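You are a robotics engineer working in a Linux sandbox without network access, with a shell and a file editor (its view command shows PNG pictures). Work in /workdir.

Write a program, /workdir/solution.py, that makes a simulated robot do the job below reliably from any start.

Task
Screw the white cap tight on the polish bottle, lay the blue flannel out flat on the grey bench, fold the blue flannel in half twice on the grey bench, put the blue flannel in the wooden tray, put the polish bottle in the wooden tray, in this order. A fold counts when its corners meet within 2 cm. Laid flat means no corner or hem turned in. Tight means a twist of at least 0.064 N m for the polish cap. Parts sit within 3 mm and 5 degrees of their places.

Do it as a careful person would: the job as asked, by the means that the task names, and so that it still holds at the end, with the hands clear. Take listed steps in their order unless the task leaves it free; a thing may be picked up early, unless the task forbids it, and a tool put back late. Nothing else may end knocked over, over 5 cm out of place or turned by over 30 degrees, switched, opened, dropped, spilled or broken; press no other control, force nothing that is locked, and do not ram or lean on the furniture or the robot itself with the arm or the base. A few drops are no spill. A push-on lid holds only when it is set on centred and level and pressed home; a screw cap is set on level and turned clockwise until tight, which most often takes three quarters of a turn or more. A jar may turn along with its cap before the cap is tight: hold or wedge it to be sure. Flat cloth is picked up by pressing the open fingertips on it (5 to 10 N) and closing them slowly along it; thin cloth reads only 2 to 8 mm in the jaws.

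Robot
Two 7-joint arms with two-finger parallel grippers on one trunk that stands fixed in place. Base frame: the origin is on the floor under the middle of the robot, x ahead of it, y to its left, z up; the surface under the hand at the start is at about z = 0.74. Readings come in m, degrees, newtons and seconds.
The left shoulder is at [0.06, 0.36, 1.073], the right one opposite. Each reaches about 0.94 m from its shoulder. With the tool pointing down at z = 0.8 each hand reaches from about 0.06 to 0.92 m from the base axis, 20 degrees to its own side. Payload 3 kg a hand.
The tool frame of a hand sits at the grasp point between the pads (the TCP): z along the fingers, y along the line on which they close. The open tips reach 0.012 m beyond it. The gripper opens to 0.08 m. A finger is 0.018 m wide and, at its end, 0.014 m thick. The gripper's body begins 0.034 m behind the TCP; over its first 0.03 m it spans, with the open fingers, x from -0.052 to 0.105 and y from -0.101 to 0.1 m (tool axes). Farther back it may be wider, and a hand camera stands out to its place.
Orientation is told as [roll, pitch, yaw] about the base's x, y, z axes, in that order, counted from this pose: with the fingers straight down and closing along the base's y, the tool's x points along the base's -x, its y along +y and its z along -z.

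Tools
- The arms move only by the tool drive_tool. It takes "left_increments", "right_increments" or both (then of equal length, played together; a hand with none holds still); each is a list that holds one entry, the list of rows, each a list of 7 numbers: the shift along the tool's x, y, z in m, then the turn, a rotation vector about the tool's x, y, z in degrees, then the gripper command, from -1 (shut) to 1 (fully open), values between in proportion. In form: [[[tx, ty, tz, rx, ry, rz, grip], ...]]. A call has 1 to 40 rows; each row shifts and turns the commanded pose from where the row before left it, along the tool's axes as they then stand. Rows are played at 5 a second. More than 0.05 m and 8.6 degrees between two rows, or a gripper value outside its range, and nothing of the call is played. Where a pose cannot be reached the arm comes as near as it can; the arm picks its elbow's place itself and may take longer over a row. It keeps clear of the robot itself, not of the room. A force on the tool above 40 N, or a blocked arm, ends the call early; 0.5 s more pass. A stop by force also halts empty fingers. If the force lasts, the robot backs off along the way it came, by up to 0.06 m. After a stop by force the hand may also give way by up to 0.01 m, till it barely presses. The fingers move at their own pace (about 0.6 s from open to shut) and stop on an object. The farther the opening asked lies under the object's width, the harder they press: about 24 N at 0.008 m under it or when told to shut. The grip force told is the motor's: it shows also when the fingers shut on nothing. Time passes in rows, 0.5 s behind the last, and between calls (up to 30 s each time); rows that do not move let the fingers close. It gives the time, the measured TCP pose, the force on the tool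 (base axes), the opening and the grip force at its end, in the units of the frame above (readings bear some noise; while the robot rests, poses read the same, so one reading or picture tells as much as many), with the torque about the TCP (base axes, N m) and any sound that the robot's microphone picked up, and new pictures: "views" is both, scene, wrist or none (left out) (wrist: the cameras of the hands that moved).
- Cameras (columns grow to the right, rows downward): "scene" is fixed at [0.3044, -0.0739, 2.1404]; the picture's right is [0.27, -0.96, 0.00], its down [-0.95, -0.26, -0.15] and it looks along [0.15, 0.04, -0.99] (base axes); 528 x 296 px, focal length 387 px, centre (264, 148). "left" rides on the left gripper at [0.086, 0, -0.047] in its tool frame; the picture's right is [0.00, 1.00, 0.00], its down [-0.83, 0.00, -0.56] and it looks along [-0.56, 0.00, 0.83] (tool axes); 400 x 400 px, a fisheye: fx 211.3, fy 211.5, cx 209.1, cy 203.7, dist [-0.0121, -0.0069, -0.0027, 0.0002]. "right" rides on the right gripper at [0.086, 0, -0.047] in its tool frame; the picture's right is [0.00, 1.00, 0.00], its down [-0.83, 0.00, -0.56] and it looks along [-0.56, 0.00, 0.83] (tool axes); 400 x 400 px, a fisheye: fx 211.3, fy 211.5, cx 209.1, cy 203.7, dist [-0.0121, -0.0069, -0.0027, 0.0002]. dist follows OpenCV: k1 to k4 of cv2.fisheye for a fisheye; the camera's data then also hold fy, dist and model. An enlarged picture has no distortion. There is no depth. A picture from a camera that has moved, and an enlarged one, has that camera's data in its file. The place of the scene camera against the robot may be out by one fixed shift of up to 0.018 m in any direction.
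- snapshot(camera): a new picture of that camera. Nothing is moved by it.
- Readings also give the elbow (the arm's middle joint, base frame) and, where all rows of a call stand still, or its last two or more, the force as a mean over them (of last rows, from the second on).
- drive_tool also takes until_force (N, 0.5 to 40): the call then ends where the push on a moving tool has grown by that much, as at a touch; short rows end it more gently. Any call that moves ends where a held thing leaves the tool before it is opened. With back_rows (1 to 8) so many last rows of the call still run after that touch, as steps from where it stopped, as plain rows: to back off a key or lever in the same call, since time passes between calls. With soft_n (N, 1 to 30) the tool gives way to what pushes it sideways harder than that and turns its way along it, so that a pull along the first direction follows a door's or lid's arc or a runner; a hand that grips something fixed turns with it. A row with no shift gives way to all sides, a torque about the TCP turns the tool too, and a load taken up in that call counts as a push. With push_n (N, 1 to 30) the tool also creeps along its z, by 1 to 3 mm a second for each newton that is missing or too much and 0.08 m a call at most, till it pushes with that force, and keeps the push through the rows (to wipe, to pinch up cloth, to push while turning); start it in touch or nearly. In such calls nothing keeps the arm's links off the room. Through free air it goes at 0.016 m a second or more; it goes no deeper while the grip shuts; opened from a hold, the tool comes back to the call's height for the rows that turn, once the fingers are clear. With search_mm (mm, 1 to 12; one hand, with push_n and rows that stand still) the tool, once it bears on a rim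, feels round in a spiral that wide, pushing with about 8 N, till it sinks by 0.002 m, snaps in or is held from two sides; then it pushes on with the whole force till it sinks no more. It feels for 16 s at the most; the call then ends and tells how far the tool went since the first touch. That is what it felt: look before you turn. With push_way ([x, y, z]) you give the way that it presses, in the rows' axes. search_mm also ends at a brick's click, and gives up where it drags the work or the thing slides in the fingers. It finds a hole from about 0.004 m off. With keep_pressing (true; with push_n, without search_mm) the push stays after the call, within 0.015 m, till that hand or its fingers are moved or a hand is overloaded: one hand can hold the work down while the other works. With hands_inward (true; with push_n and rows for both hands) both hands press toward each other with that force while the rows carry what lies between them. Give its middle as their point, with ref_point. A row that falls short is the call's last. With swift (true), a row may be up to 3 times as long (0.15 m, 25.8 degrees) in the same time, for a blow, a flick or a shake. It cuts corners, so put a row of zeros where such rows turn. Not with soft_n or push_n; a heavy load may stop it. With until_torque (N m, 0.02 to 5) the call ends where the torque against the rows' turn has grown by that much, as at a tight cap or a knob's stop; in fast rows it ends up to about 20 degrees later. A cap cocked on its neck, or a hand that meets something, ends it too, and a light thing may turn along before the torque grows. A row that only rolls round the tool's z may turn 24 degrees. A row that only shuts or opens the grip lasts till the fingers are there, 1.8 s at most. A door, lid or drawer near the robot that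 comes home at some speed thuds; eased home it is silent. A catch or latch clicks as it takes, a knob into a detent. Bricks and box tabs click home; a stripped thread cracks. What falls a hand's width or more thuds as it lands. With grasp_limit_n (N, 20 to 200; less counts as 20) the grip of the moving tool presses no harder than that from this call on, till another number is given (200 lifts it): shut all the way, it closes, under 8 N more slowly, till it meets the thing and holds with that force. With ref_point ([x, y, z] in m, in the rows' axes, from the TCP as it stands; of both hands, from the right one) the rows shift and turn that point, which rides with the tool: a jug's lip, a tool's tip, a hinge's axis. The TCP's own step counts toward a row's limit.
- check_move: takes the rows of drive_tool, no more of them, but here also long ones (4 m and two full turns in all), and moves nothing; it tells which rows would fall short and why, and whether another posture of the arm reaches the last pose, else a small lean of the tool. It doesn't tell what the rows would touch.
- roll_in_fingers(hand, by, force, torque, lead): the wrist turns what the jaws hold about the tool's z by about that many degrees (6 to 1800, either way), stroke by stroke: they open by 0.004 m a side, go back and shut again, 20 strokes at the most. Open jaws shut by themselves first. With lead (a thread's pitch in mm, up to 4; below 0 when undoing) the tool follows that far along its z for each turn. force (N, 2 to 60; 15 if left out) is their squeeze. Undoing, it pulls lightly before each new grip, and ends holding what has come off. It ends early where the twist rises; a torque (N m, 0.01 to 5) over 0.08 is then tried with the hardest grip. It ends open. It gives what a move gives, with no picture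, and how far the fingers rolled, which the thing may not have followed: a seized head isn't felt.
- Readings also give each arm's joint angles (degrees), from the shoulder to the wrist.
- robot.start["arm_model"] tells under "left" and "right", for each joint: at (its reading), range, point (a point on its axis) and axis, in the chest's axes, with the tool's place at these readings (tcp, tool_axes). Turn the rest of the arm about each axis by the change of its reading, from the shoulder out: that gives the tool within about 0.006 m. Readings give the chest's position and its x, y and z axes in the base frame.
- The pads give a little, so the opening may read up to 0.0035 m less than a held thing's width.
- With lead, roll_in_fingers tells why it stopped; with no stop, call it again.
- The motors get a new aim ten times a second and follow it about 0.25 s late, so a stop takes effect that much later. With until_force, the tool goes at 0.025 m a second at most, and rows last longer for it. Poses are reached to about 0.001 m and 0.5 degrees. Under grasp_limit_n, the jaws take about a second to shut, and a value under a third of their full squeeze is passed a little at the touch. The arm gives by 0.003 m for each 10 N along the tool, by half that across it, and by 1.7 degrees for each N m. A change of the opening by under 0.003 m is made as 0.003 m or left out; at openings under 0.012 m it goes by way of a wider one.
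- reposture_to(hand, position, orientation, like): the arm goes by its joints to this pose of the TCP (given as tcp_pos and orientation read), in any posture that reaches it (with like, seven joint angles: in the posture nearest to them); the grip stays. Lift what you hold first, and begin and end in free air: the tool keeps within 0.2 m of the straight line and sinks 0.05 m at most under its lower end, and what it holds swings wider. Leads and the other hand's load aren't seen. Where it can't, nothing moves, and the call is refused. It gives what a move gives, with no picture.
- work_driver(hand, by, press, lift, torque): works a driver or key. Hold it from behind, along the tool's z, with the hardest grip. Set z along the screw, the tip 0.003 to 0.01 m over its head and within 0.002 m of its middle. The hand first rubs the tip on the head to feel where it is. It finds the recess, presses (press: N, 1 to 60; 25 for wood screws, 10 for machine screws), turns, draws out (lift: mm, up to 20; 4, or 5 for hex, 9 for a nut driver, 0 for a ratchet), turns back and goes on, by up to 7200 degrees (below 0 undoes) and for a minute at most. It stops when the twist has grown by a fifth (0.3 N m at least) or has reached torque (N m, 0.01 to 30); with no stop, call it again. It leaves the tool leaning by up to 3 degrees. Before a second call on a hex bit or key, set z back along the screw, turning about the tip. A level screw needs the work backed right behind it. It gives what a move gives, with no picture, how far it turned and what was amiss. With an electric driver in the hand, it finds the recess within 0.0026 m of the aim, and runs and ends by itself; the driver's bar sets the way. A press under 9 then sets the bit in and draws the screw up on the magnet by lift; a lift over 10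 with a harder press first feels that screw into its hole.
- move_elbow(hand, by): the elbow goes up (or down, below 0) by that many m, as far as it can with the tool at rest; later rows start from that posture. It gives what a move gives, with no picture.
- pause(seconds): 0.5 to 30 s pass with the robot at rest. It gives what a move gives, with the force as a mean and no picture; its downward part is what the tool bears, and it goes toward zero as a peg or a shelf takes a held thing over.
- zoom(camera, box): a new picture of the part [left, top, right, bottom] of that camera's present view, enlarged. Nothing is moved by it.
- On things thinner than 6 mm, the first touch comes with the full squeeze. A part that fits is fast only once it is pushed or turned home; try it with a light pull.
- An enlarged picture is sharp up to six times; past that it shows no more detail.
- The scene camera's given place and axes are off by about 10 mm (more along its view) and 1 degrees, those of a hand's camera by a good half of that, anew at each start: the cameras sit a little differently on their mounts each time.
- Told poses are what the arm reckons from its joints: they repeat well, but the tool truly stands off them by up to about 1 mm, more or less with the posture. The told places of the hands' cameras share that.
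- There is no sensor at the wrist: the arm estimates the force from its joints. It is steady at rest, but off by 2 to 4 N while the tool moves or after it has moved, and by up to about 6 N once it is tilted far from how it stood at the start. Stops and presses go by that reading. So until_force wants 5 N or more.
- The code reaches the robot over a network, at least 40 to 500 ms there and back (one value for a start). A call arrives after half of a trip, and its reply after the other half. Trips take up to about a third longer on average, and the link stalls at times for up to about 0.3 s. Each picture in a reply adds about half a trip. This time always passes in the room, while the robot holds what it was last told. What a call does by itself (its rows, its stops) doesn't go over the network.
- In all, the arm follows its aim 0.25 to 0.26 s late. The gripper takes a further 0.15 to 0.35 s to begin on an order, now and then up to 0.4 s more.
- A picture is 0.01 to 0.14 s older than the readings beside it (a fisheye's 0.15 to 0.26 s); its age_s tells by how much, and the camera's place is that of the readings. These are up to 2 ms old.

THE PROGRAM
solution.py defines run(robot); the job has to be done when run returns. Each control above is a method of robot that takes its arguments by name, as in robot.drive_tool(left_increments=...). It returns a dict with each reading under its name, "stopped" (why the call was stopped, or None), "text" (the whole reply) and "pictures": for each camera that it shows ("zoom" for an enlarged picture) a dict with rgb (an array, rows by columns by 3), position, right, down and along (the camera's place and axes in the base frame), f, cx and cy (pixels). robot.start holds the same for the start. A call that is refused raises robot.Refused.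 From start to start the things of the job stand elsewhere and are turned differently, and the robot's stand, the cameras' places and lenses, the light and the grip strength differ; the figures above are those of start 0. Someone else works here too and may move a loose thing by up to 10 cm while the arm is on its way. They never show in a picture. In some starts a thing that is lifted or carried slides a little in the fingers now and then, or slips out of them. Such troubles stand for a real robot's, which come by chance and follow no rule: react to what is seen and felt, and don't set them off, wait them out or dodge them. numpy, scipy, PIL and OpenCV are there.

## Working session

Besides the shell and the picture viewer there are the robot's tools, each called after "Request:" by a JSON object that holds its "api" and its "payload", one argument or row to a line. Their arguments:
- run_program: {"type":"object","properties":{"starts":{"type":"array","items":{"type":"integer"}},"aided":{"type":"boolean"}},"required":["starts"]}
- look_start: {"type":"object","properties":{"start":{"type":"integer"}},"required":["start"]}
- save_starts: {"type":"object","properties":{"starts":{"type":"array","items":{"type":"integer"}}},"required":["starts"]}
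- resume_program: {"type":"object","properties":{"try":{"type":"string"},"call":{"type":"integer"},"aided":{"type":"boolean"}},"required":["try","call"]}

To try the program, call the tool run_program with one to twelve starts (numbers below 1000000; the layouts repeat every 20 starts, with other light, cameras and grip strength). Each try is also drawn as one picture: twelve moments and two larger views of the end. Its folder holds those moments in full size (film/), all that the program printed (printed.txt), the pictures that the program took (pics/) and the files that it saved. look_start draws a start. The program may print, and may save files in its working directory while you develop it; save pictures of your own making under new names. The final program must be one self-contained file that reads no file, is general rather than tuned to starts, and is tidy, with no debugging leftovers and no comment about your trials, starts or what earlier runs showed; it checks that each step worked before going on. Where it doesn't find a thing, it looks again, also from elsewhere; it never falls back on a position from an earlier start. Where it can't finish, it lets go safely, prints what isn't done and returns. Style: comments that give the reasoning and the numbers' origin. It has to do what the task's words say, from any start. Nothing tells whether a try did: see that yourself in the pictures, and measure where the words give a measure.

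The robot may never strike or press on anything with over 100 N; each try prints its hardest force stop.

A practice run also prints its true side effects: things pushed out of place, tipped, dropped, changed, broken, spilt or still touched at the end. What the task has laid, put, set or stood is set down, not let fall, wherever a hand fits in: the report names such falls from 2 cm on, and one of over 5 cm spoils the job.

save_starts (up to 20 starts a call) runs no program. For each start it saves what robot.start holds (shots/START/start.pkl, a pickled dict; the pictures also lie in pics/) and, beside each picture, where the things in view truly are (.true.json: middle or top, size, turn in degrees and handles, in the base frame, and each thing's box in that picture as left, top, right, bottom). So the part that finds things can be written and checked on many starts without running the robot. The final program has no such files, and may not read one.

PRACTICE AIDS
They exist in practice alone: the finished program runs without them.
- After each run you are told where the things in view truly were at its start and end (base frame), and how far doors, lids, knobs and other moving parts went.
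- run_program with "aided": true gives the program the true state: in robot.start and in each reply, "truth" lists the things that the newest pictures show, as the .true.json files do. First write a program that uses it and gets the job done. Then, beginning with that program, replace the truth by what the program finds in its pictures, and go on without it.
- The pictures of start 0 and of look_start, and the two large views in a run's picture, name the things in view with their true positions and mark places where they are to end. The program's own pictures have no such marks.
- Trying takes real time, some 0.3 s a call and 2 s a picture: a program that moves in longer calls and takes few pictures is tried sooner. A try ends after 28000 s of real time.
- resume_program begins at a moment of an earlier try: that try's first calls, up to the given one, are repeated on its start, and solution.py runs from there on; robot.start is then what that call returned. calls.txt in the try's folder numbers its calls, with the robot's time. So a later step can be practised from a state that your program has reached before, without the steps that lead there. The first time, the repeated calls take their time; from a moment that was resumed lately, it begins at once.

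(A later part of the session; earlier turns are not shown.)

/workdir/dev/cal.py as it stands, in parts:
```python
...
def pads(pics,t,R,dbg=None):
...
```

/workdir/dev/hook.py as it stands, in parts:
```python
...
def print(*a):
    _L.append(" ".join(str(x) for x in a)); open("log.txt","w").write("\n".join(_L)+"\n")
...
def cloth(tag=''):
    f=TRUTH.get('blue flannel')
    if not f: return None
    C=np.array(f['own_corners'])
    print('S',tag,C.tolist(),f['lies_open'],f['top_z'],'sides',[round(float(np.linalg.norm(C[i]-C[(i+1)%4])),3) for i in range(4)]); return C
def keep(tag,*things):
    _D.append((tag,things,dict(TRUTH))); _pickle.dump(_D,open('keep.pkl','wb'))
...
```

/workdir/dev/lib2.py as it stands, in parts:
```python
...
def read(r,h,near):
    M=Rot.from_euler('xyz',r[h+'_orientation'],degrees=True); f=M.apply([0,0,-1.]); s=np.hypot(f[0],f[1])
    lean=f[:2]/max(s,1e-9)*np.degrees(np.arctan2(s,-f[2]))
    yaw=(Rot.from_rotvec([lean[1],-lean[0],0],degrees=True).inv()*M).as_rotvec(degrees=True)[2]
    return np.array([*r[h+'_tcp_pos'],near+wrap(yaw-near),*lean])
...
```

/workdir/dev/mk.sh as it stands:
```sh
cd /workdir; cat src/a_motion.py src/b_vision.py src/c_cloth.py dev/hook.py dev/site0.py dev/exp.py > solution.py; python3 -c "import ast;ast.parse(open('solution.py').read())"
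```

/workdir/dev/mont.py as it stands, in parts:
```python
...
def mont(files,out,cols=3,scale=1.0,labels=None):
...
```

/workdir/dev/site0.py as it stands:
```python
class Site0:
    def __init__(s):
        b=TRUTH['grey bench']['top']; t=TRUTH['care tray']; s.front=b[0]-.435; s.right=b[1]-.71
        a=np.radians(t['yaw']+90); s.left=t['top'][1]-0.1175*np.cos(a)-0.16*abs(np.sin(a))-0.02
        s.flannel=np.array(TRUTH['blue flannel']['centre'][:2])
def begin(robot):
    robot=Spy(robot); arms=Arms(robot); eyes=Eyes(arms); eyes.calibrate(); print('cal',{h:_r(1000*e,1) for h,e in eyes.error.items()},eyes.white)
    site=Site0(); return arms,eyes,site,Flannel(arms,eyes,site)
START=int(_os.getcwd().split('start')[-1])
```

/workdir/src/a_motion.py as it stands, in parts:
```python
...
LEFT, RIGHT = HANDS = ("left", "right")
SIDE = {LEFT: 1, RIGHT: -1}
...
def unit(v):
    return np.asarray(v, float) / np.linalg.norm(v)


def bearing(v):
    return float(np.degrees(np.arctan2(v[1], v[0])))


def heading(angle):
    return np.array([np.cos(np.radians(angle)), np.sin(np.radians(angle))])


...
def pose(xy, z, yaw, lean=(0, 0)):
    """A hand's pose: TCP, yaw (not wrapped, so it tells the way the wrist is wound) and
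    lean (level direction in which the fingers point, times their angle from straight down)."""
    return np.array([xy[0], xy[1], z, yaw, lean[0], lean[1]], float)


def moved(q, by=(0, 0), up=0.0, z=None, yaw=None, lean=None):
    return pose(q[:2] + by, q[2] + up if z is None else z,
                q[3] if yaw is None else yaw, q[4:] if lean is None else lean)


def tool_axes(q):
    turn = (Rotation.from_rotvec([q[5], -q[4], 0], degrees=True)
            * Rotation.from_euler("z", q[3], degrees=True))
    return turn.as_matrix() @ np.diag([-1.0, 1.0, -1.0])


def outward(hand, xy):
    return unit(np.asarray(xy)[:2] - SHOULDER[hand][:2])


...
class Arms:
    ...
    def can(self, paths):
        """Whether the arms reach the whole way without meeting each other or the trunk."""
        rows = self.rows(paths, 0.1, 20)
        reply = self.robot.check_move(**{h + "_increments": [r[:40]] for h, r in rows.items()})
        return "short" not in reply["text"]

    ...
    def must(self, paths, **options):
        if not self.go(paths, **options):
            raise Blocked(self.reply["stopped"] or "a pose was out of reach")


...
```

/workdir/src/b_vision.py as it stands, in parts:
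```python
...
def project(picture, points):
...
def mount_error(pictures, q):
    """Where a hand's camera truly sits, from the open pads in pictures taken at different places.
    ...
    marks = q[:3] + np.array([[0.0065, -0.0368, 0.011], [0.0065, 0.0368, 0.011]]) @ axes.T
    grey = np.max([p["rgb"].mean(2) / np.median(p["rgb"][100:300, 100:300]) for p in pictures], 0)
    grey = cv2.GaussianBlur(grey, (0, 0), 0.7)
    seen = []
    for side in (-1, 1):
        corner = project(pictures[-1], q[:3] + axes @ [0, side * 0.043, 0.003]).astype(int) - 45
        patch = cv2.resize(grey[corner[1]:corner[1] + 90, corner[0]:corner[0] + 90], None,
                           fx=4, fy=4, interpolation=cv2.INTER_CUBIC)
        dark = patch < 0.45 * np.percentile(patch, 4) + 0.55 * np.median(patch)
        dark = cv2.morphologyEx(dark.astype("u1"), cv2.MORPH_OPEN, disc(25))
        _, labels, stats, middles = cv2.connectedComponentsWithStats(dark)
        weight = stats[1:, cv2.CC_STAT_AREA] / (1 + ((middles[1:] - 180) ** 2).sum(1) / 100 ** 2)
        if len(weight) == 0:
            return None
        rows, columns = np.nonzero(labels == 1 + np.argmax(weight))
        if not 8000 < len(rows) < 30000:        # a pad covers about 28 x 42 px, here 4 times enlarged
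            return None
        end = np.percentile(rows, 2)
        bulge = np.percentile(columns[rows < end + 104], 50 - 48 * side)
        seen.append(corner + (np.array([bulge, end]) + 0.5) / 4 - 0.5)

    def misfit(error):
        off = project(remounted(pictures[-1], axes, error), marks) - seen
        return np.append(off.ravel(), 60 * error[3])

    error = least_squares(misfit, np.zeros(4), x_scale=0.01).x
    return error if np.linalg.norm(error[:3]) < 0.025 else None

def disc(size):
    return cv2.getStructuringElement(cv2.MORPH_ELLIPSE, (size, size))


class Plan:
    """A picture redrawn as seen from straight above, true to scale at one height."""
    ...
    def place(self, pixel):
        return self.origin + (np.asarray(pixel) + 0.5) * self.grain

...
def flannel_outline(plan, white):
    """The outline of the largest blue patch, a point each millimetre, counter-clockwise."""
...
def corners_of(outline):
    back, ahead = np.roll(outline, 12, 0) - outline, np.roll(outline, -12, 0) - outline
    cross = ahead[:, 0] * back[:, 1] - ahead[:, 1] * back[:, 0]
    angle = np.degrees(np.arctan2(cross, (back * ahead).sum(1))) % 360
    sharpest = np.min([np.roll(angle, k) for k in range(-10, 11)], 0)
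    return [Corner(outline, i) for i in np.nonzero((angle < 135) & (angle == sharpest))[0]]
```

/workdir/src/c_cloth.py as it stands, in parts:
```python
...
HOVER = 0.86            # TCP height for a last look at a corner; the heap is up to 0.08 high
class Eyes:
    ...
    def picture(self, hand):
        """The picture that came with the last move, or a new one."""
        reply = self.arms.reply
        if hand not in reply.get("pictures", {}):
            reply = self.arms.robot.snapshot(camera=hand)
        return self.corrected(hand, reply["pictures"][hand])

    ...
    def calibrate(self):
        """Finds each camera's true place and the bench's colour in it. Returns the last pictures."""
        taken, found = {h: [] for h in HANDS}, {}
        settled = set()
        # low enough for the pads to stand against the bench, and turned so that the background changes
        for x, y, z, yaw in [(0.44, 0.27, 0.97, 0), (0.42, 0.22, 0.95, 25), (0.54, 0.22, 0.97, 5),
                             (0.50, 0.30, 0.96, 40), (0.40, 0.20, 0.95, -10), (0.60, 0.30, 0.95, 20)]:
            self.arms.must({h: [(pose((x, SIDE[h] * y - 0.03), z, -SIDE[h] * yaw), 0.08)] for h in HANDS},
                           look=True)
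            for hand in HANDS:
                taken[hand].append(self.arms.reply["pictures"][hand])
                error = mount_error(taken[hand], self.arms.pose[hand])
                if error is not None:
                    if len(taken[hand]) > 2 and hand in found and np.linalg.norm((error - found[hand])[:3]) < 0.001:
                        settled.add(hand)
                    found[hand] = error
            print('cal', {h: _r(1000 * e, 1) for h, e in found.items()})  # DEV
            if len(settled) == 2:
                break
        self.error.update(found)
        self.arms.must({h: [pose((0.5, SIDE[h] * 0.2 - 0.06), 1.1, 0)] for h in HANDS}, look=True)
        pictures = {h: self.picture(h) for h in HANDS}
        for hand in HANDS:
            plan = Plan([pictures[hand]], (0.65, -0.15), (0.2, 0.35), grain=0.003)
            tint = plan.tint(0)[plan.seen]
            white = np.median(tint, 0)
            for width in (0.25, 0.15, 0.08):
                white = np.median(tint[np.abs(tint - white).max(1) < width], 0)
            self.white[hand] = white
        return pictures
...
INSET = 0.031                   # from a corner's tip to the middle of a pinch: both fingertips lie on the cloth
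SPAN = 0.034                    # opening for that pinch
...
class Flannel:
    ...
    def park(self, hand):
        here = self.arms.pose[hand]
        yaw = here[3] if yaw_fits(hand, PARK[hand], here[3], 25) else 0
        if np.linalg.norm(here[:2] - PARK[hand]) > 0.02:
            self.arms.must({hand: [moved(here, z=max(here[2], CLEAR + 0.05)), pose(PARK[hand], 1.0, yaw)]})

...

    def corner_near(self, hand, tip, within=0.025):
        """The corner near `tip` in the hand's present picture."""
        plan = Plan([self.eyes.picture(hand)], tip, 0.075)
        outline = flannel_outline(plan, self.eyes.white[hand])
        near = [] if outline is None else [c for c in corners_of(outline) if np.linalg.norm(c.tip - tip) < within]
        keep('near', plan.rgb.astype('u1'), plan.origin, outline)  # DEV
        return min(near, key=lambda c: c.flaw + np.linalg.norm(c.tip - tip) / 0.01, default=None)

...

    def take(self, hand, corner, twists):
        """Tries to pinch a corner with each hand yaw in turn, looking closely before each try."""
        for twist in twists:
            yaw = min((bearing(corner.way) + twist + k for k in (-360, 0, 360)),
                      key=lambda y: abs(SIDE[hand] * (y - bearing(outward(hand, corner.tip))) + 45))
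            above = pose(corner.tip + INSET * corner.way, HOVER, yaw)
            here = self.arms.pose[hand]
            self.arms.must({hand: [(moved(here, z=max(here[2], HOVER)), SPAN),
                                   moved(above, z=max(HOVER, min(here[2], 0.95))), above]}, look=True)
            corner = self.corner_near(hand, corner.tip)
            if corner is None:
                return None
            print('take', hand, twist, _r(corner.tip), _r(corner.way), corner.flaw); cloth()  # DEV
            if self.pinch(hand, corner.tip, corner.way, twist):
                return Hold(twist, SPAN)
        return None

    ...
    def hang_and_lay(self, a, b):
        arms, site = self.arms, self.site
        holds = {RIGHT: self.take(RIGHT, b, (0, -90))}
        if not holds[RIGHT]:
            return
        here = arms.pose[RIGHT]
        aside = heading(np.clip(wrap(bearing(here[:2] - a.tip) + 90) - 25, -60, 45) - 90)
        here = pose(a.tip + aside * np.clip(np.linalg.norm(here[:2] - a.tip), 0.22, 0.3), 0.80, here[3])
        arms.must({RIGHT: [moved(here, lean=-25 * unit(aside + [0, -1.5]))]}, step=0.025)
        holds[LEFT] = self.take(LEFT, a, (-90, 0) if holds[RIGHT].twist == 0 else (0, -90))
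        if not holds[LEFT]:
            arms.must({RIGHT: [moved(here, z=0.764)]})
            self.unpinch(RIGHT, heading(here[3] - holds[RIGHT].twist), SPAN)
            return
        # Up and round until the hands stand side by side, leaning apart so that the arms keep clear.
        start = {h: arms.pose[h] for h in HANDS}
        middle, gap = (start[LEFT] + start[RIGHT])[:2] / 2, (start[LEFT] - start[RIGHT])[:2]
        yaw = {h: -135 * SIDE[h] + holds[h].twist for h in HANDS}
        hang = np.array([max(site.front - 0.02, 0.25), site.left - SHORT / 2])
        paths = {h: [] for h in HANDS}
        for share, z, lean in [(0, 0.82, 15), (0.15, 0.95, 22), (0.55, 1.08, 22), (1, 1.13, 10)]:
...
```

```bash
cd /workdir && grep -h "^cal" runs/022_start{14,29}/log.txt | cut -c1-120; grep -v "^cal\|calibrate" runs/022_start14/log.txt | cut -c1-200 | head -22; python3 dev/keeps.py 6 260 look,near '022*@:3'
```

```text
cal {'left': [-5.9, 0.2, 3.6, -1.8], 'right': [5.1, -4.7, -2.3, 11.0]}
cal {'left': [-5.9, 0.2, 3.6, -1.8], 'right': [5.1, -3.9, -2.5, 12.8]}
cal {'left': [-6.4, 0.8, 4.0, 5.4], 'right': [5.0, -4.6, -2.8, 9.4]}
cal {'left': [-6.4, 0.8, 4.0, 5.4], 'right': [5.0, -4.6, -2.8, 9.4]} {'left': array([-0.01010394, -0.00521874], dtype=fl
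cal {'left': [4.2, -4.4, 0.8, -4.2]}
cal {'left': [4.2, -4.4, 0.8, -4.2], 'right': [-2.2, -0.1, -1.4, 30.3]}
cal {'left': [4.2, -4.4, 0.8, -4.2], 'right': [-2.4, 0.3, -1.4, 37.1]}
cal {'left': [4.2, -4.4, 0.8, -4.2], 'right': [-3.3, -0.1, -1.7, 47.5]}
cal {'left': [4.2, -4.4, 0.8, -4.2], 'right': [-3.2, 0.8, -1.5, 55.2]}
cal {'left': [4.2, -4.4, 0.8, -4.2], 'right': [-3.4, 0.5, -1.7, 54.7]}
cal {'left': [4.2, -4.4, 0.8, -4.2], 'right': [-3.4, 0.5, -1.7, 54.7]} {'left': array([ 0.00791502, -0.04807472], dtype=
5 park:430 t9+2.0(3) l[0.38, 0.33, 1.0][0, 0, 0] w79.9 F[0, 0, 0]  
6 survey:402 t10+1.4(3) r[0.555, -0.293, 1.115][0, 0, 0] w79.9 F[-1, 0, 0]  
S look [[0.432, -0.298, 0.742], [0.521, -0.297, 0.741], [0.703, -0.276, 0.741], [0.468, -0.177, 0.741]] 0.3 0.815 sides [0.089, 0.183, 0.255, 0.126]
flat? 0.293 [(0.095, 3.9), (0.095, 2.9), (0.005, 0.5), (0.049, 3.0)]
8 take:493 t17+6.3(8) r[0.678, -0.264, 0.86][0, 0, 154] w33.7 F[1, 0, 0]  
take right 0 [0.704, -0.277] [-0.894, 0.447] 0.38272006171108597
S  [[0.432, -0.298, 0.742], [0.521, -0.297, 0.741], [0.703, -0.276, 0.741], [0.468, -0.177, 0.741]] 0.3 0.815 sides [0.089, 0.183, 0.255, 0.126]
9 pinch:480 t18+1.0(1) r[0.676, -0.263, 0.82][0, 0, 154] w33.7 F[0, -1, -3]  
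10 press:464 t18+0.9(1) r[0.676, -0.263, 0.763][0, 0, 154] w33.7 F[0, -2, 0]  
11 press:465 t20+1.9(5) r[0.676, -0.263, 0.754][0, 0, 154] w33.7 F[1, -1, -1] stopped in row 7 (right hand): the force on the tool changed by as much as was asked; the commanded pose now l 
12 stroke:472 t23+2.6(9) r[0.662, -0.256, 0.754][0, 0, 154] w2.4 F[2, -2, 7]  
13 pinch:483 t24+0.8(4) r[0.661, -0.256, 0.775][0, 0, 154] w2.4 F[2, -1, -2]  
14 hang_and_lay:546 t25+1.3(6) r[0.624, -0.34, 0.8][-19, -17, 156] w2.4 F[-1, -1, -1]  
15 take:493 t31+6.0(23) l[0.498, -0.199, 0.859][0, 0, -131] w33.6 F[1, 0, -1]  
16 hang_and_lay:549 t34+2.4(11) r[0.623, -0.341, 0.765][0, 0, 153] w2.4 F[0, -2, 0]  
17 unpinch:507 t36+2.0(8) r[0.623, -0.341, 0.756][0, 0, 153] w2.4 F[0, -1, 1] stopped in row 7 (right hand): the force on the tool changed by as much as was asked; the commanded pose now l 
18 stroke:472 t38+2.5(12) r[0.642, -0.349, 0.756][0, 0, 154] w34.2 F[-2, 0, 6]  
19 unpinch:509 t40+1.6(5) r[0.642, -0.35, 0.793][0, 0, 154] w34.2 F[0, -2, 0]  
20 park:430 t40+0.8(1) l[0.498, -0.199, 0.863][0, 0, -131] w33.6 F[0, 1, -1]  left hand out of reach, approached as far as the arm can: row 1 (row 1: the arm would meet the other arm; short by 0.032 m
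FAILED a pose was out of reach
```

View /workdir/dev/m.png

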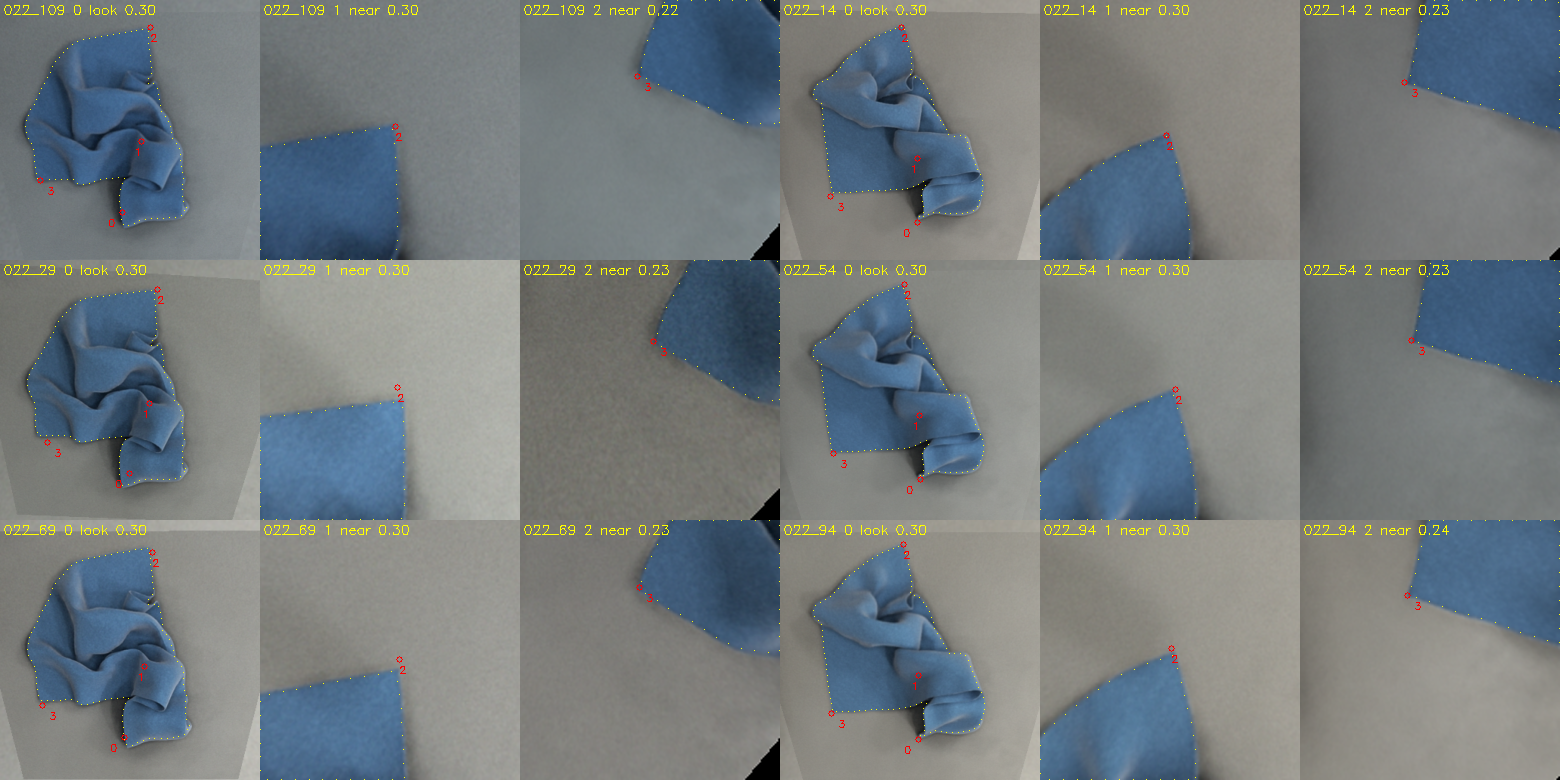

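```bash
cd /workdir && cat > dev/t4.py <<'EOF'
import sys; sys.path.insert(0,'/workdir/dev')
import glob,cv2,numpy as np; from mont import mont
ims=[];L=[]
for s in (14,29,54,69,94,109):
  for h in ('left','right'):
    fs=sorted(glob.glob(f'runs/022_start{s}/pics/*{h}.png'))[1:4]
    P=[cv2.imread(f).astype('f4') for f in fs]
    g=np.max([p.mean(2)/np.median(p[100:300,100:300]) for p in P],0)
    ims.append(np.dstack([np.clip(g[255:365,70:350]*170,0,255).astype('u1')]*3)); L.append(f'{s}{h}')
mont(ims,'dev/m.png',2,2.2,L)
EOF
python3 dev/t4.py; grep -h "^cal" runs/022_start{54,69,94,109}/log.txt | grep array | cut -c1-80
```

```text
cal {'left': [-0.2, -4.1, -7.6, -3.9], 'right': [-6.2, -1.2, -4.7, -6.0]} {'left
cal {'left': [0.2, -0.8, 4.4, 3.8], 'right': [-0.6, 2.7, -8.0, -1.9]} {'left': a
cal {'left': [-1.3, -4.2, -3.3, 5.5], 'right': [1.7, -1.4, 4.6, 6.8]} {'left': a
cal {'left': [-3.1, -3.0, 8.2, 12.0], 'right': [3.8, 1.5, -6.4, -0.4]} {'left': 
```

View /workdir/dev/m.png

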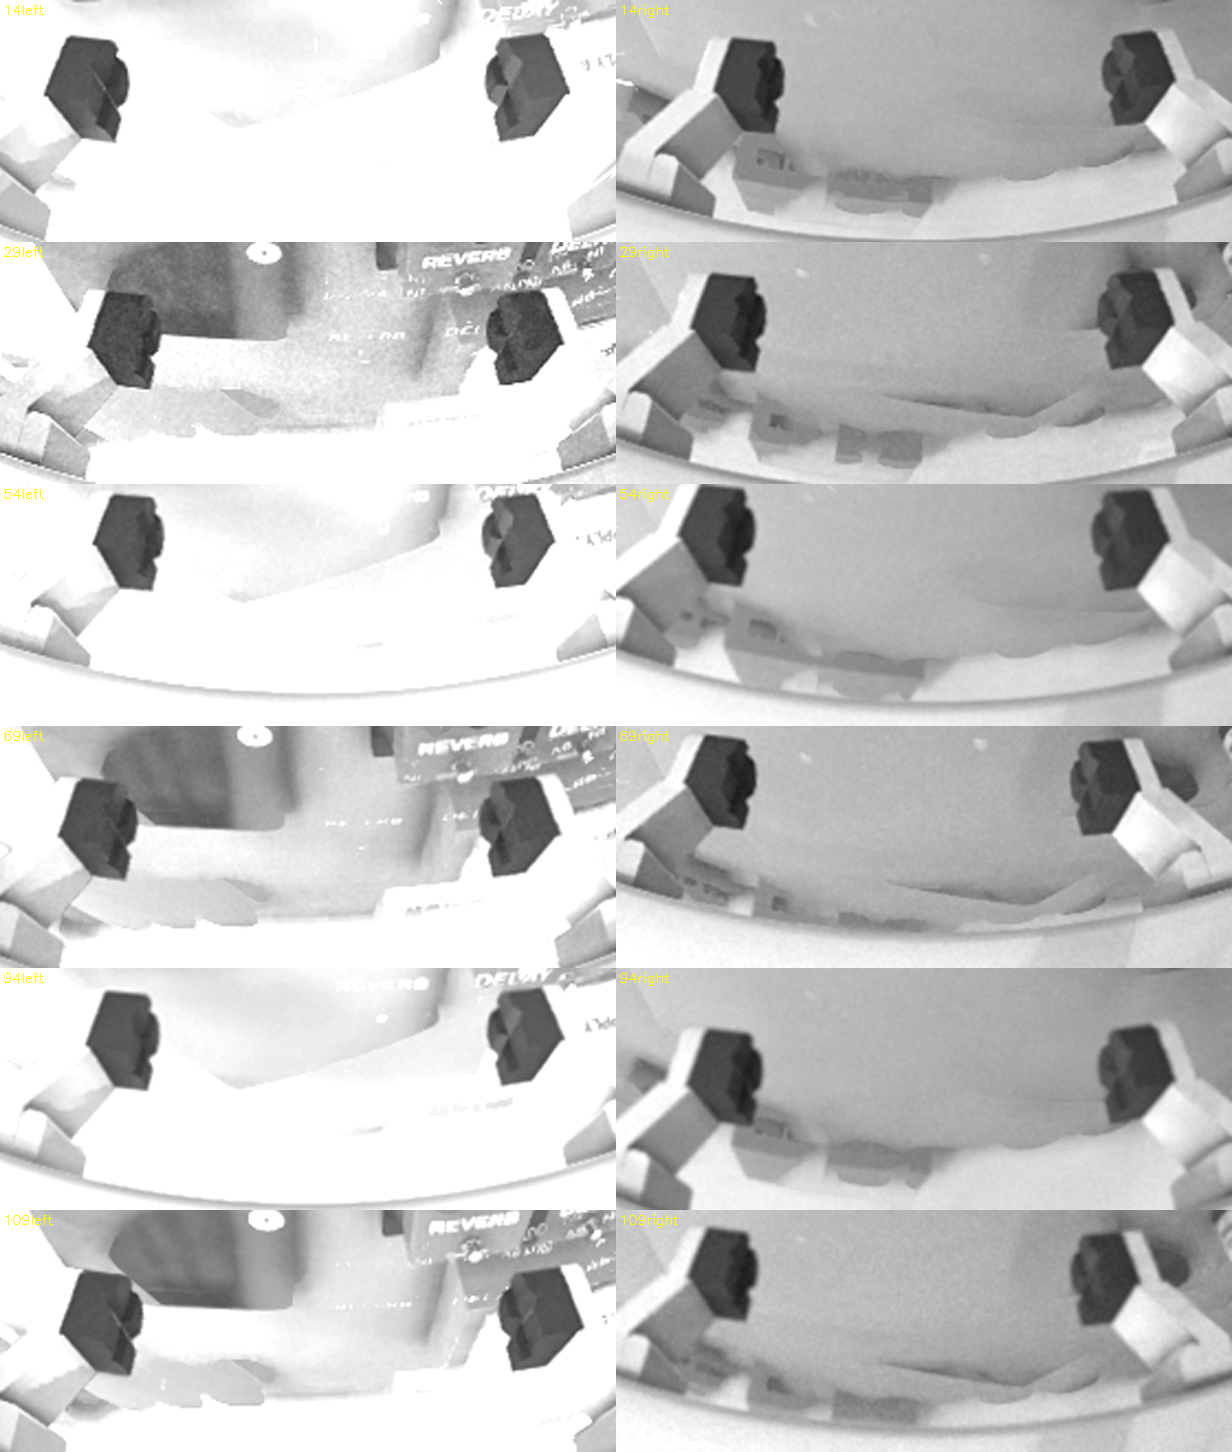

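```bash
cd /workdir && cat > dev/t5.py <<'EOF'
import sys,json; sys.path.insert(0,'/workdir/dev')
exec(open('src/a_motion.py').read()); src=open('src/b_vision.py').read().replace("        seen.append(corner","        DBG.append((patch,dark,bulge,end))\n        seen.append(corner"); exec(src)
import glob; from mont import mont
def load(f):
    j=json.load(open(f[:-4]+'.json')); p={k:(np.array(v) if isinstance(v,list) else v) for k,v in j.items()}; p['rgb']=cv2.imread(f)[...,::-1].copy(); return p
print(open('runs/022_start69/pics/001_right.json').read().replace('\n','').replace(' ',''))
ims=[]
for s in (29,69,54):
    fs=sorted(glob.glob(f'runs/022_start{s}/pics/*right.png'))[1:4]; P=[load(f) for f in fs]
    q=pose((0.54,-0.25),0.97,5); DBG=[]
    print(s,1000*mount_error(P,q),P[-1]['f'],P[-1]['cx'],P[-1]['cy'])
    for patch,dark,b,e in DBG:
        im=np.dstack([np.clip(patch*170,0,255).astype('u1')]*3); cv2.drawContours(im,cv2.findContours(dark,0,1)[0],-1,(0,255,0),1); cv2.circle(im,(int(b),int(e)),3,(0,0,255),-1); ims.append(im)
mont(ims,'dev/m.png',6,0.8)
EOF
python3 dev/t5.py; grep "^cal" runs/022_start69/log.txt | cut -c1-100
```

```text
{"position":[0.3529,-0.3012,1.0172],"right":[-0.0018,1.0,-0.0003],"down":[0.8266,0.0016,0.5627],"along":[0.5627,0.0008,-0.8266],"f":211.3,"cx":209.1,"cy":203.7,"fy":211.5,"dist":[-0.0121,-0.0069,-0.0027,0.0002],"model":"fisheye","age_s":0.177}
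29 [-1.97665842  0.24631026 -2.28336507 35.40823427] 211.3 209.1 203.7
69 [-0.32617     3.97991772 -6.99653868 -4.17804076] 211.3 209.1 203.7
54 [-6.96683291 -1.79385387 -4.36719606 -8.19806258] 211.3 209.1 203.7
cal {'left': [0.2, -0.8, 4.4, 3.8], 'right': [-0.7, 3.0, -7.3, -4.7]}
cal {'left': [0.2, -0.8, 4.4, 3.8], 'right': [-0.5, 2.5, -7.4, -4.9]}
cal {'left': [0.2, -0.8, 4.4, 3.8], 'right': [-0.5, 3.2, -7.6, -4.5]}
cal {'left': [0.2, -0.8, 4.4, 3.8], 'right': [-0.5, 1.9, -7.4, -3.7]}
cal {'left': [0.2, -0.8, 4.4, 3.8], 'right': [-0.3, 3.2, -7.7, -2.0]}
cal {'left': [0.2, -0.8, 4.4, 3.8], 'right': [-0.6, 2.7, -8.0, -1.9]}
cal {'left': [0.2, -0.8, 4.4, 3.8], 'right': [-0.6, 2.7, -8.0, -1.9]} {'left': array([ 0.00929499, -
```

View /workdir/dev/m.png

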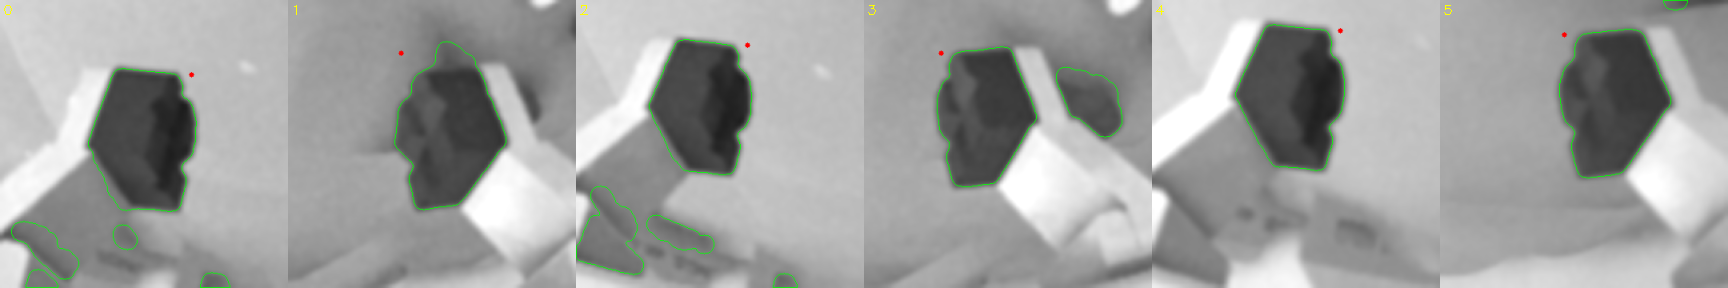

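```bash
cd /workdir && cat > dev/ba.py <<'EOF'
import sys,json,time; sys.path.insert(0,'/workdir/dev')
exec(open('/workdir/src/a_motion.py').read()); exec(open('/workdir/src/b_vision.py').read())
import glob; from mont import mont
def load(f):
    j=json.load(open(f[:-4]+'.json')); p={k:(np.array(v) if isinstance(v,list) else v) for k,v in j.items()}; p['rgb']=cv2.imread(f)[...,::-1].copy(); return p
def cam(p,e):
    A=np.c_[p['right'],p['down'],p['along']]; B=A@Rotation.from_rotvec(e[3:6]).as_matrix()
    return dict(p,position=p['position']+A@e[:3],right=B[:,0],down=B[:,1],along=B[:,2],f=p['f']*(1+e[6]),fy=p['fy']*(1+e[6]),cx=p['cx']+e[7],cy=p['cy']+e[8])
def rays(p,px):
    d=(px-[p['cx'],p['cy']])/[p['f'],p['fy']]; r=np.linalg.norm(d,axis=-1,keepdims=True)+1e-12; a=r.copy()
    for _ in range(4): a=r/np.polyval([*p['dist'][::-1],1],a*a)
    v=np.concatenate([d/r*np.sin(a),np.cos(a)],-1); return v@np.array([p['right'],p['down'],p['along']])
def matches(P):
    sift=cv2.SIFT_create(contrastThreshold=0.015); F=[]
    for p in P:
        pl=Plan([p],p['position'][:2],0.42,grain=0.0012)
        k,d=sift.detectAndCompute(cv2.cvtColor(pl.rgb.astype('u1'),cv2.COLOR_RGB2GRAY),cv2.erode(pl.seen.astype('u1'),disc(15)))
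        xy=pl.place(np.array([q.pt for q in k])); F.append((xy,d,project(p,np.c_[xy,np.full(len(xy),pl.z)])))
    M=[]
    for i in range(len(P)):
        for j in range(i):
            near=(np.linalg.norm(F[i][0][:,None]-F[j][0][None],axis=-1)<0.07).astype('u1')
            m=cv2.BFMatcher().knnMatch(F[i][1],F[j][1],2,near)
            g=[a[0] for a in m if len(a)==2 and a[0].distance<0.6*a[1].distance and a[0].distance<220]
            if g: M.append((i,j,F[i][2][[a.queryIdx for a in g]],F[j][2][[a.trainIdx for a in g]]))
    return M
def fit(P,M,lens):
    def res(e):
        C=[cam(p,e) for p in P]; out=[]
        for i,j,a,b in M:
            ra,rb=rays(C[i],a),rays(C[j],b); t=unit(C[i]['position']-C[j]['position'])
            na,nb=np.cross(t,ra),np.cross(t,rb)
            out.append((na*rb).sum(1)/np.sqrt((na**2).sum(1)+(nb**2).sum(1))*211/0.4)
        return np.concatenate(out+[e/np.array([.006]*3+[.012]*3+[.03*lens+1e-6]+[4*lens+1e-6]*2)])
    r=least_squares(res,np.zeros(9),x_scale=np.array([.006]*3+[.012]*3+[.03,4,4])); r=least_squares(res,r.x,loss='cauchy',x_scale=np.array([.006]*3+[.012]*3+[.03,4,4]))
    sd=np.sqrt(np.diag(np.linalg.inv(r.jac.T@r.jac))); return r.x,sd,np.median(np.abs(r.fun))*0.4,r.cost
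if __name__=='__main__':
  np.set_printoptions(precision=1,suppress=True,linewidth=200); S=np.array([1e3]*7+[1,1])
  for s,h in [(69,'right'),(29,'right'),(109,'right'),(69,'left'),(29,'left'),(109,'left')]:
    P=[load(f) for f in sorted(glob.glob(f'/workdir/runs/022_start{s}/pics/*{h}.png'))[:9]]; P=[p for p in P if p['position'][2]>0.98]
    t=time.time(); M=matches(P); print(s,h,len(P),sum(len(m[2]) for m in M),round(time.time()-t,1))
    for lens in (0,1):
        e,sd,med,c=fit(P,M,lens); print('  ',e*S,sd*S,round(med,2),round(c))
EOF
python3 dev/ba.py
```

```text
69 right 9 1154 2.6
   [  4.3  -2.3  -1.   12.8 -18.    1.2  -0.   -0.    0. ] [0.8 3.7 5.4 1.3 1.3 1.1 0.  0.  0. ] 0.36 947
   [   508.8     -1.      -0.     372.    -621.5   2035.6 223557.4      0.       0. ] [    2.7     6.      5.9    63.8    81.5   257.8 50342.2     4.      4. ] 0.32 372
29 right 9 974 2.9
   [-1.9 -0.5  2.1 -3.5  3.   4.9  0.  -0.  -0. ] [0.7 3.8 5.5 0.9 1.3 1.2 0.  0.  0. ] 0.27 789
   [   -19.4     -0.9    -63.9    596.8      7.       0.9 873657.6     -0.       0. ] [      1.5       6.2       9.2       1.6       3.7      11.9 1729954.3       4.        4. ] 0.17 195
109 right 9 980 2.9
   [ 0.8 -1.2 -7.5 -3.5  2.  -6.1  0.  -0.  -0. ] [1.1 6.  9.  1.  1.6 1.3 0.  0.  0. ] 0.21 671
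   [   751.3     -0.5  -2638.7    481.3   -340.5   1127.4 254261.4      0.       0. ] [   90.4     6.1   371.7    35.6    86.2   304.3 68476.6     4.      4. ] 0.17 200
69 left 8 1053 2.8
   [ 1.2  0.2 -0.2  0.6  3.1 -0.2 -0.   0.   0. ] [0.5 3.2 4.8 0.9 0.9 0.7 0.  0.  0. ] 0.27 721
   [  -23.3     1.8   307.6   592.9   -19.6    49.1 51346.3     0.      0. ] [   7.5    6.8   20.9    1.2   10.6   33.6 5265.6    4.     4. ] 0.17 337
29 left 8 792 3.6
   [ -4.9  -4.4  -0.1   1.2   5.2 -10.4  -0.    0.   -0. ] [0.5 3.9 5.6 0.9 1.  1.  0.  0.  0. ] 0.27 566
   [-4.9 -4.  -0.7  4.1 11.5 -9.8 -0.9  1.3 -0.7] [0.6 4.  5.6 5.4 6.2 1.3 2.3 1.1 1.2] 0.26 565
109 left 8 871 3.1
   [-2.3  0.3  2.6 -6.8 -7.3  4.4  0.   0.  -0. ] [0.5 3.8 5.6 1.  0.9 0.8 0.  0.  0. ] 0.31 608
   [-2.4 -0.1  2.8  5.3 -6.4  4.2  1.3  0.1 -2.3] [0.6 3.9 5.7 5.4 5.2 1.2 2.2 1.  1.1] 0.29 604
```

```bash
cd /workdir && cat > dev/t6.py <<'EOF'
import re,pickle
exec(open('/workdir/dev/ba.py').read().split("if __name__")[0].replace("exec(open('/workdir/src/b_vision.py').read())","exec(open('/workdir/src/b_vision.py').read().replace('    def misfit(error):','    return marks,np.array(seen)\\n    def misfit(error):'))"))
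CAM=np.array([[0,-0.826,-0.5627],[1,0,0],[0,-0.5627,0.8266]])
def qof(p):
    A=np.c_[p['right'],p['down'],p['along']]@CAM.T; tcp=p['position']-A@[0.086,0,-0.047]
    return pose(tcp,tcp[2],bearing(-A[:,0]))
SD=np.array([.005]*3+[.009]*3+[.02,3,3])
def fit2(P,M,pads,lens,feat=1):
    sd0=SD.copy(); sd0[6:]*=lens+1e-4
    def res(x):
        e=x*sd0; C=[cam(p,e) for p in P]; out=[x]
        for i,j,a,b in M if feat else []:
            ra,rb=rays(C[i],a),rays(C[j],b); t=unit(C[i]['position']-C[j]['position'])
            na,nb=np.cross(t,ra),np.cross(t,rb); r=(na*rb).sum(1)/np.sqrt((na**2).sum(1)+(nb**2).sum(1))*C[0]['f']/0.4
            out.append(0.5*np.sign(r)*np.sqrt(np.log1p(r*r)))
        if pads is not None: out.append(((project(C[-1],pads[0])-pads[1])/0.7).ravel())
        return np.concatenate(out)
    r=least_squares(res,np.zeros(9)); return r.x*sd0
np.set_printoptions(precision=1,suppress=True,linewidth=200); S=np.array([1e3]*7+[1,1])
for s in (14,29,54,69,94,109):
  log=open(f'runs/022_start{s}/log.txt').read(); n=len(re.findall(r'^\d+ calibrate',log,re.M)); K=pickle.load(open(f'runs/022_start{s}/keep.pkl','rb'))
  for h,k,ci in (('right',1,2),('left',2,3)):
    A=[load(f) for f in sorted(glob.glob(f'/workdir/runs/022_start{s}/pics/*{h}.png'))]; P=A[:n+1]
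    near=[p for p in A if abs(p['position'][2]-0.907)<0.005][0]; true=np.array(K[k][2]['blue flannel']['own_corners'][ci])
    M=matches(P); pads=mount_error(P,qof(P[-1]))
    for name,e in [('none',np.zeros(9)),('pads',fit2(P,M,pads,0,0)),('feat',fit2(P,M,None,0)),('both',fit2(P,M,pads,0)),('lens',fit2(P,M,pads,1))]:
        pl=Plan([cam(near,e)],true,0.05,z=true[2]+0.001); o=flannel_outline(pl,0); c=min(corners_of(o),key=lambda c:np.linalg.norm(c.tip-true[:2]))
        d=c.tip-true[:2]; R=tool_axes(qof(near))[:2,:2]
        print(s,h,name,1000*R.T@d,'|',e*S)
EOF
python3 dev/t6.py
```

```text
14 right none [-3.5  4.6] | [0. 0. 0. 0. 0. 0. 0. 0. 0.]
14 right pads [-1.1  0.7] | [-4.8 -1.1 -4.4 -0.1  1.7  9.8 -0.  -0.  -0. ]
14 right feat [1.9 2. ] | [-4.7 -4.5 -2.9 -0.1 11.   8.8 -0.  -0.   0. ]
14 right both [-0.8  1.6] | [-5.9 -1.2 -4.7  1.1 13.3 12.2 -0.  -0.   0. ]
14 right lens [-1.4  1.7] | [ -6.5  -1.5  -2.9  -2.9   6.6   9.5 -12.4  -2.2  -0.1]
14 left none [2.8 0.4] | [0. 0. 0. 0. 0. 0. 0. 0. 0.]
14 left pads [-1.7  1. ] | [ 0.   2.3  6.8  0.   1.2  3.3  0.  -0.  -0. ]
14 left feat [-2.5  0.2] | [-0.3  4.6  2.6  0.3  0.6  7.5  0.   0.  -0. ]
14 left both [-1.5  1.4] | [ 0.3  2.3  6.8  0.2  0.   6.7 -0.   0.  -0. ]
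14 left lens [-1.6  1.2] | [ 0.5  2.2  7.   3.4  2.8  6.8 -2.6  0.9 -0.9]
29 right none [-0.3  4. ] | [0. 0. 0. 0. 0. 0. 0. 0. 0.]
29 right pads [-1.4  2.5] | [-2.   1.2 -0.8 -0.4  0.9  4.9 -0.  -0.  -0. ]
29 right feat [-1.8  3. ] | [-1.7  0.6  0.7 -3.2  2.5  5.1  0.  -0.  -0. ]
29 right both [-1.8  2.6] | [-2.2  1.  -0.6 -3.7  3.2  4.9  0.  -0.  -0. ]
29 right lens [-1.9  2.5] | [-2.3  0.8 -0.4  0.4 -1.8  3.6 -1.8 -1.1 -1.1]
29 left none [-3.8  5.1] | [0. 0. 0. 0. 0. 0. 0. 0. 0.]
29 left pads [0.2 0.3] | [-4.  -3.3 -1.3  0.9 -3.7 -5.5 -0.   0.   0. ]
29 left feat [0.6 1. ] | [-4.7 -3.3 -1.7  1.2  4.6 -9.9 -0.   0.  -0. ]
29 left both [0.5 0.7] | [ -5.1  -3.3  -1.3   1.6   5.2 -10.3  -0.    0.   -0. ]
29 left lens [0.6 0.8] | [ -5.1  -3.4  -1.    2.7   5.6 -10.2  -2.3   0.1  -0.4]
54 right none [5.7 0.3] | [0. 0. 0. 0. 0. 0. 0. 0. 0.]
54 right pads [-1.7  0. ] | [-0.   7.3 -0.4 -2.2 -1.3 -4.8 -0.   0.  -0. ]
54 right feat [ 1.3 -1.7] | [-1.5  3.6  2.2 -0.7 -2.3 -4.5 -0.   0.   0. ]
54 right both [-1.3 -0.3] | [ 0.3  7.6 -0.6  1.6 -3.9 -4.1 -0.   0.   0. ]
54 right lens [-1.3 -0.3] | [ 0.3  7.5  0.2 -0.7 -1.4 -4.  -6.6  0.6  0.2]
54 left none [1.5 5.8] | [0. 0. 0. 0. 0. 0. 0. 0. 0.]
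54 left pads [-1.8  1. ] | [-3.8  4.4 -5.6 -1.9 -2.4 -3.7 -0.   0.  -0. ]
54 left feat [ 1.9 -0.9] | [-7.7  0.6  1.   6.1  6.3 -4.3 -0.   0.  -0. ]
54 left both [-1.3  0.8] | [-4.5  5.  -5.7  3.3 -0.3 -4.1 -0.   0.  -0. ]
54 left lens [-1.4  0.5] | [ -3.6   4.6  -3.5   8.6   4.9  -3.  -16.6   2.2  -1.9]
69 right none [-2.7  0.2] | [0. 0. 0. 0. 0. 0. 0. 0. 0.]
69 right pads [-4.9  2.5] | [ 2.3  3.7 -6.9 -1.8 -0.9 -5.6 -0.   0.  -0. ]
69 right feat [ 3.7 -0.3] | [  2.1  -3.2  -2.4  12.2 -16.3   1.8  -0.    0.    0. ]
69 right both [-3.2  1.9] | [  4.3   5.2  -7.6  14.6 -17.6   1.1  -0.    0.    0. ]
69 right lens [-3.4  1.8] | [  4.5   5.1  -6.8  -0.2 -14.9   1.8  -5.2   0.7   2.6]
69 left none [-0.5 -0.4] | [0. 0. 0. 0. 0. 0. 0. 0. 0.]
69 left pads [ 1.1 -0.3] | [-0.4 -2.5  3.6  1.1  0.5  1.7  0.  -0.   0. ]
69 left feat [-0.5  1.3] | [ 1.2  0.1 -0.   0.6  3.  -0.1 -0.   0.   0. ]
69 left both [ 1.3 -0.2] | [-0.8 -2.4  3.7  1.6  5.5 -0.1 -0.   0.   0. ]
69 left lens [ 1.1 -0.2] | [-0.8 -2.4  3.8 -1.1  9.   0.6 -0.6  0.7  0.5]
94 right none [-6.   3.3] | [0. 0. 0. 0. 0. 0. 0. 0. 0.]
94 right pads [-1.7  2.3] | [-1.7 -4.5  2.2  1.6  2.5  7.7  0.  -0.   0. ]
94 right feat [-3.6  3.2] | [ 0.9 -2.  -1.3 -0.5 -7.3  9.  -0.   0.   0. ]
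94 right both [-1.7  2.3] | [-1.  -4.7  2.3 -0.6 -3.1 10.9 -0.   0.   0. ]
94 right lens [-1.6  2.3] | [-1.  -4.7  2.4 -1.5 -2.9 10.8 -1.1  0.1  0.2]
94 left none [0.9 5.9] | [0. 0. 0. 0. 0. 0. 0. 0. 0.]
94 left pads [-1.5  2. ] | [-3.7  2.7 -1.8 -1.  -0.7  2.3 -0.   0.  -0. ]
94 left feat [0.8 2.2] | [-5.1 -0.3 -0.5 -2.3  6.8  3.9 -0.   0.   0. ]
94 left both [-1.3  2.4] | [-4.5  2.4 -2.2 -1.7  6.1  2.  -0.  -0.   0. ]
94 left lens [-1.3  2.2] | [-4.1  2.3 -1.3 -3.4  4.8  3.  -7.   0.3  0.1]
109 right none [-2.5 -2.9] | [0. 0. 0. 0. 0. 0. 0. 0. 0.]
109 right pads [-1.8 -1.1] | [ 2.   1.5 -7.1 -1.2 -1.2 -6.  -0.   0.  -0. ]
109 right feat [ 1.  -0.2] | [ 2.9 -3.1 -2.1 -2.3 -0.3 -5.8 -0.  -0.  -0. ]
109 right both [-1.9 -1.2] | [ 1.8  1.4 -7.4 -1.8  1.1 -6.2 -0.  -0.  -0. ]
109 right lens [-2.1 -1. ] | [  1.9   0.6  -5.8  -1.8  -2.2  -5.8 -11.7  -0.6  -1.5]
109 left none [1.5 2.9] | [0. 0. 0. 0. 0. 0. 0. 0. 0.]
109 left pads [2.5 0.1] | [-2.9 -2.5  8.2  1.6 -1.4 -0.3  0.   0.   0. ]
109 left feat [-1.1 -0.5] | [-2.3  1.2  1.3 -6.7 -7.1  4.3  0.   0.  -0. ]
109 left both [1.8 0.1] | [-2.2 -3.2  8.4 -6.3 -7.3  4.   0.   0.  -0. ]
109 left lens [1.7 0.1] | [-2.2 -3.3  8.3  1.3 -4.7  4.1 -0.   0.5 -1.6]
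```

```bash
cd /workdir && python3 - <<'EOF'
p='src/b_vision.py'; s=open(p).read()
s=s.replace('''        return np.append(off.ravel(), 60 * error[3])

    error = least_squares(misfit, np.zeros(4), x_scale=0.01).x
    return error if np.linalg.norm(error[:3]) < 0.025 else None''','''        return np.append(off.ravel() / 0.7, error / spread)

    spread = np.array([0.005, 0.005, 0.005, 0.009])     # of the mounts, in m and radians
    fit = least_squares(misfit, np.zeros(4), x_scale=spread)
    return fit.x if fit.cost < 11 else None''')
s=s.replace("dark = patch < 0.45 * np.percentile(patch, 4) + 0.55 * np.median(patch)","dark = patch < 0.52 * np.percentile(patch, 4) + 0.48 * np.median(patch)")
open(p,'w').write(s)
p='src/c_cloth.py'; s=open(p).read()
a=s.index('        taken, found = {h: [] for h in HANDS}, {}'); b=s.index('        pictures = {h: self.picture(h) for h in HANDS}')
s=s[:a]+'''        taken, found = {h: [] for h in HANDS}, {}
        # low enough for the pads to stand against the bench, and turned so that the background changes
        for x, y, z, yaw in [(0.44, 0.27, 0.97, 0), (0.40, 0.20, 0.95, -10), (0.42, 0.22, 0.95, 25),
                             (0.60, 0.30, 0.96, 35), (0.56, 0.20, 0.97, 5), (0.50, 0.20, 1.10, 0),
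                             (0.62, 0.22, 0.95, 20), (0.38, 0.30, 0.95, 45), (0.50, 0.20, 1.10, 0)]:
            self.arms.must({h: [(pose((x, SIDE[h] * y - 0.05), z, -SIDE[h] * yaw), 0.08)] for h in HANDS},
                           look=True)
            for hand in HANDS:
                taken[hand].append(self.arms.reply["pictures"][hand])
            if z > 1:
                found = {h: mount_error(taken[h], self.arms.pose[h]) for h in HANDS}
                if all(error is not None for error in found.values()):
                    break
        self.error.update({h: error for h, error in found.items() if error is not None})
'''+s[b:]
s=s.replace("def corner_near(self, hand, tip, within=0.025):","def corner_near(self, hand, tip, within=0.06):").replace("Plan([self.eyes.picture(hand)], tip, 0.075)","Plan([self.eyes.picture(hand)], tip, within + 0.04)").replace("np.linalg.norm(c.tip - tip) / 0.01, default","np.linalg.norm(c.tip - tip) / 0.015, default")
s=s.replace('''            yaw = min((bearing(corner.way) + twist + k for k in (-360, 0, 360)),
                      key=lambda y: abs(SIDE[hand] * (y - bearing(outward(hand, corner.tip))) + 45))
            above = pose(corner.tip + INSET * corner.way, HOVER, yaw)
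            here = self.arms.pose[hand]
            self.arms.must({hand: [(moved(here, z=max(here[2], HOVER)), SPAN),
                                   moved(above, z=max(HOVER, min(here[2], 0.95))), above]}, look=True)
''','''            path = self.way_over(hand, corner, twist)
            if not self.arms.can({hand: path}):
                continue
            self.arms.must({hand: path}, look=True)
''')
s=s.replace('''    def take(self, hand, corner, twists):''','''    def way_over(self, hand, corner, twist):
        yaw = min((bearing(corner.way) + twist + k for k in (-360, 0, 360)),
                  key=lambda y: abs(SIDE[hand] * (y - bearing(outward(hand, corner.tip))) + 45))
        above = pose(corner.tip + INSET * corner.way, HOVER, yaw)
        here = self.arms.pose[hand]
        return [(moved(here, z=max(here[2], HOVER)), SPAN), moved(above, z=max(HOVER, min(here[2], 0.95))), above]

    def take(self, hand, corner, twists):''')
a=s.index("        aside = heading(np.clip("); b=s.index("        if not holds[LEFT]:")
s=s[:a]+'''        twists = (-90, 0) if holds[RIGHT].twist == 0 else (0, -90)
        aside = unit(unit(b.tip - a.tip) + [0, -1.5])
        for shift in (0, 0.04, 0.04, 0.04):
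            here = moved(here, shift * aside)
            arms.must({RIGHT: [moved(here, z=0.80, lean=-30 * aside)]}, step=0.025)
            path = self.way_over(LEFT, a, twists[0])
            if arms.can({LEFT: path + [moved(path[-1], 0.03 * a.way, z=0.76)]}):
                break
        holds[LEFT] = self.take(LEFT, a, twists)
'''+s[b:]
s=s.replace('''        if not holds[LEFT]:
''','''        if not holds[LEFT]:
            self.park(LEFT)
''')
open(p,'w').write(s)
EOF
sh dev/mk.sh
```

```text
(no output)
```

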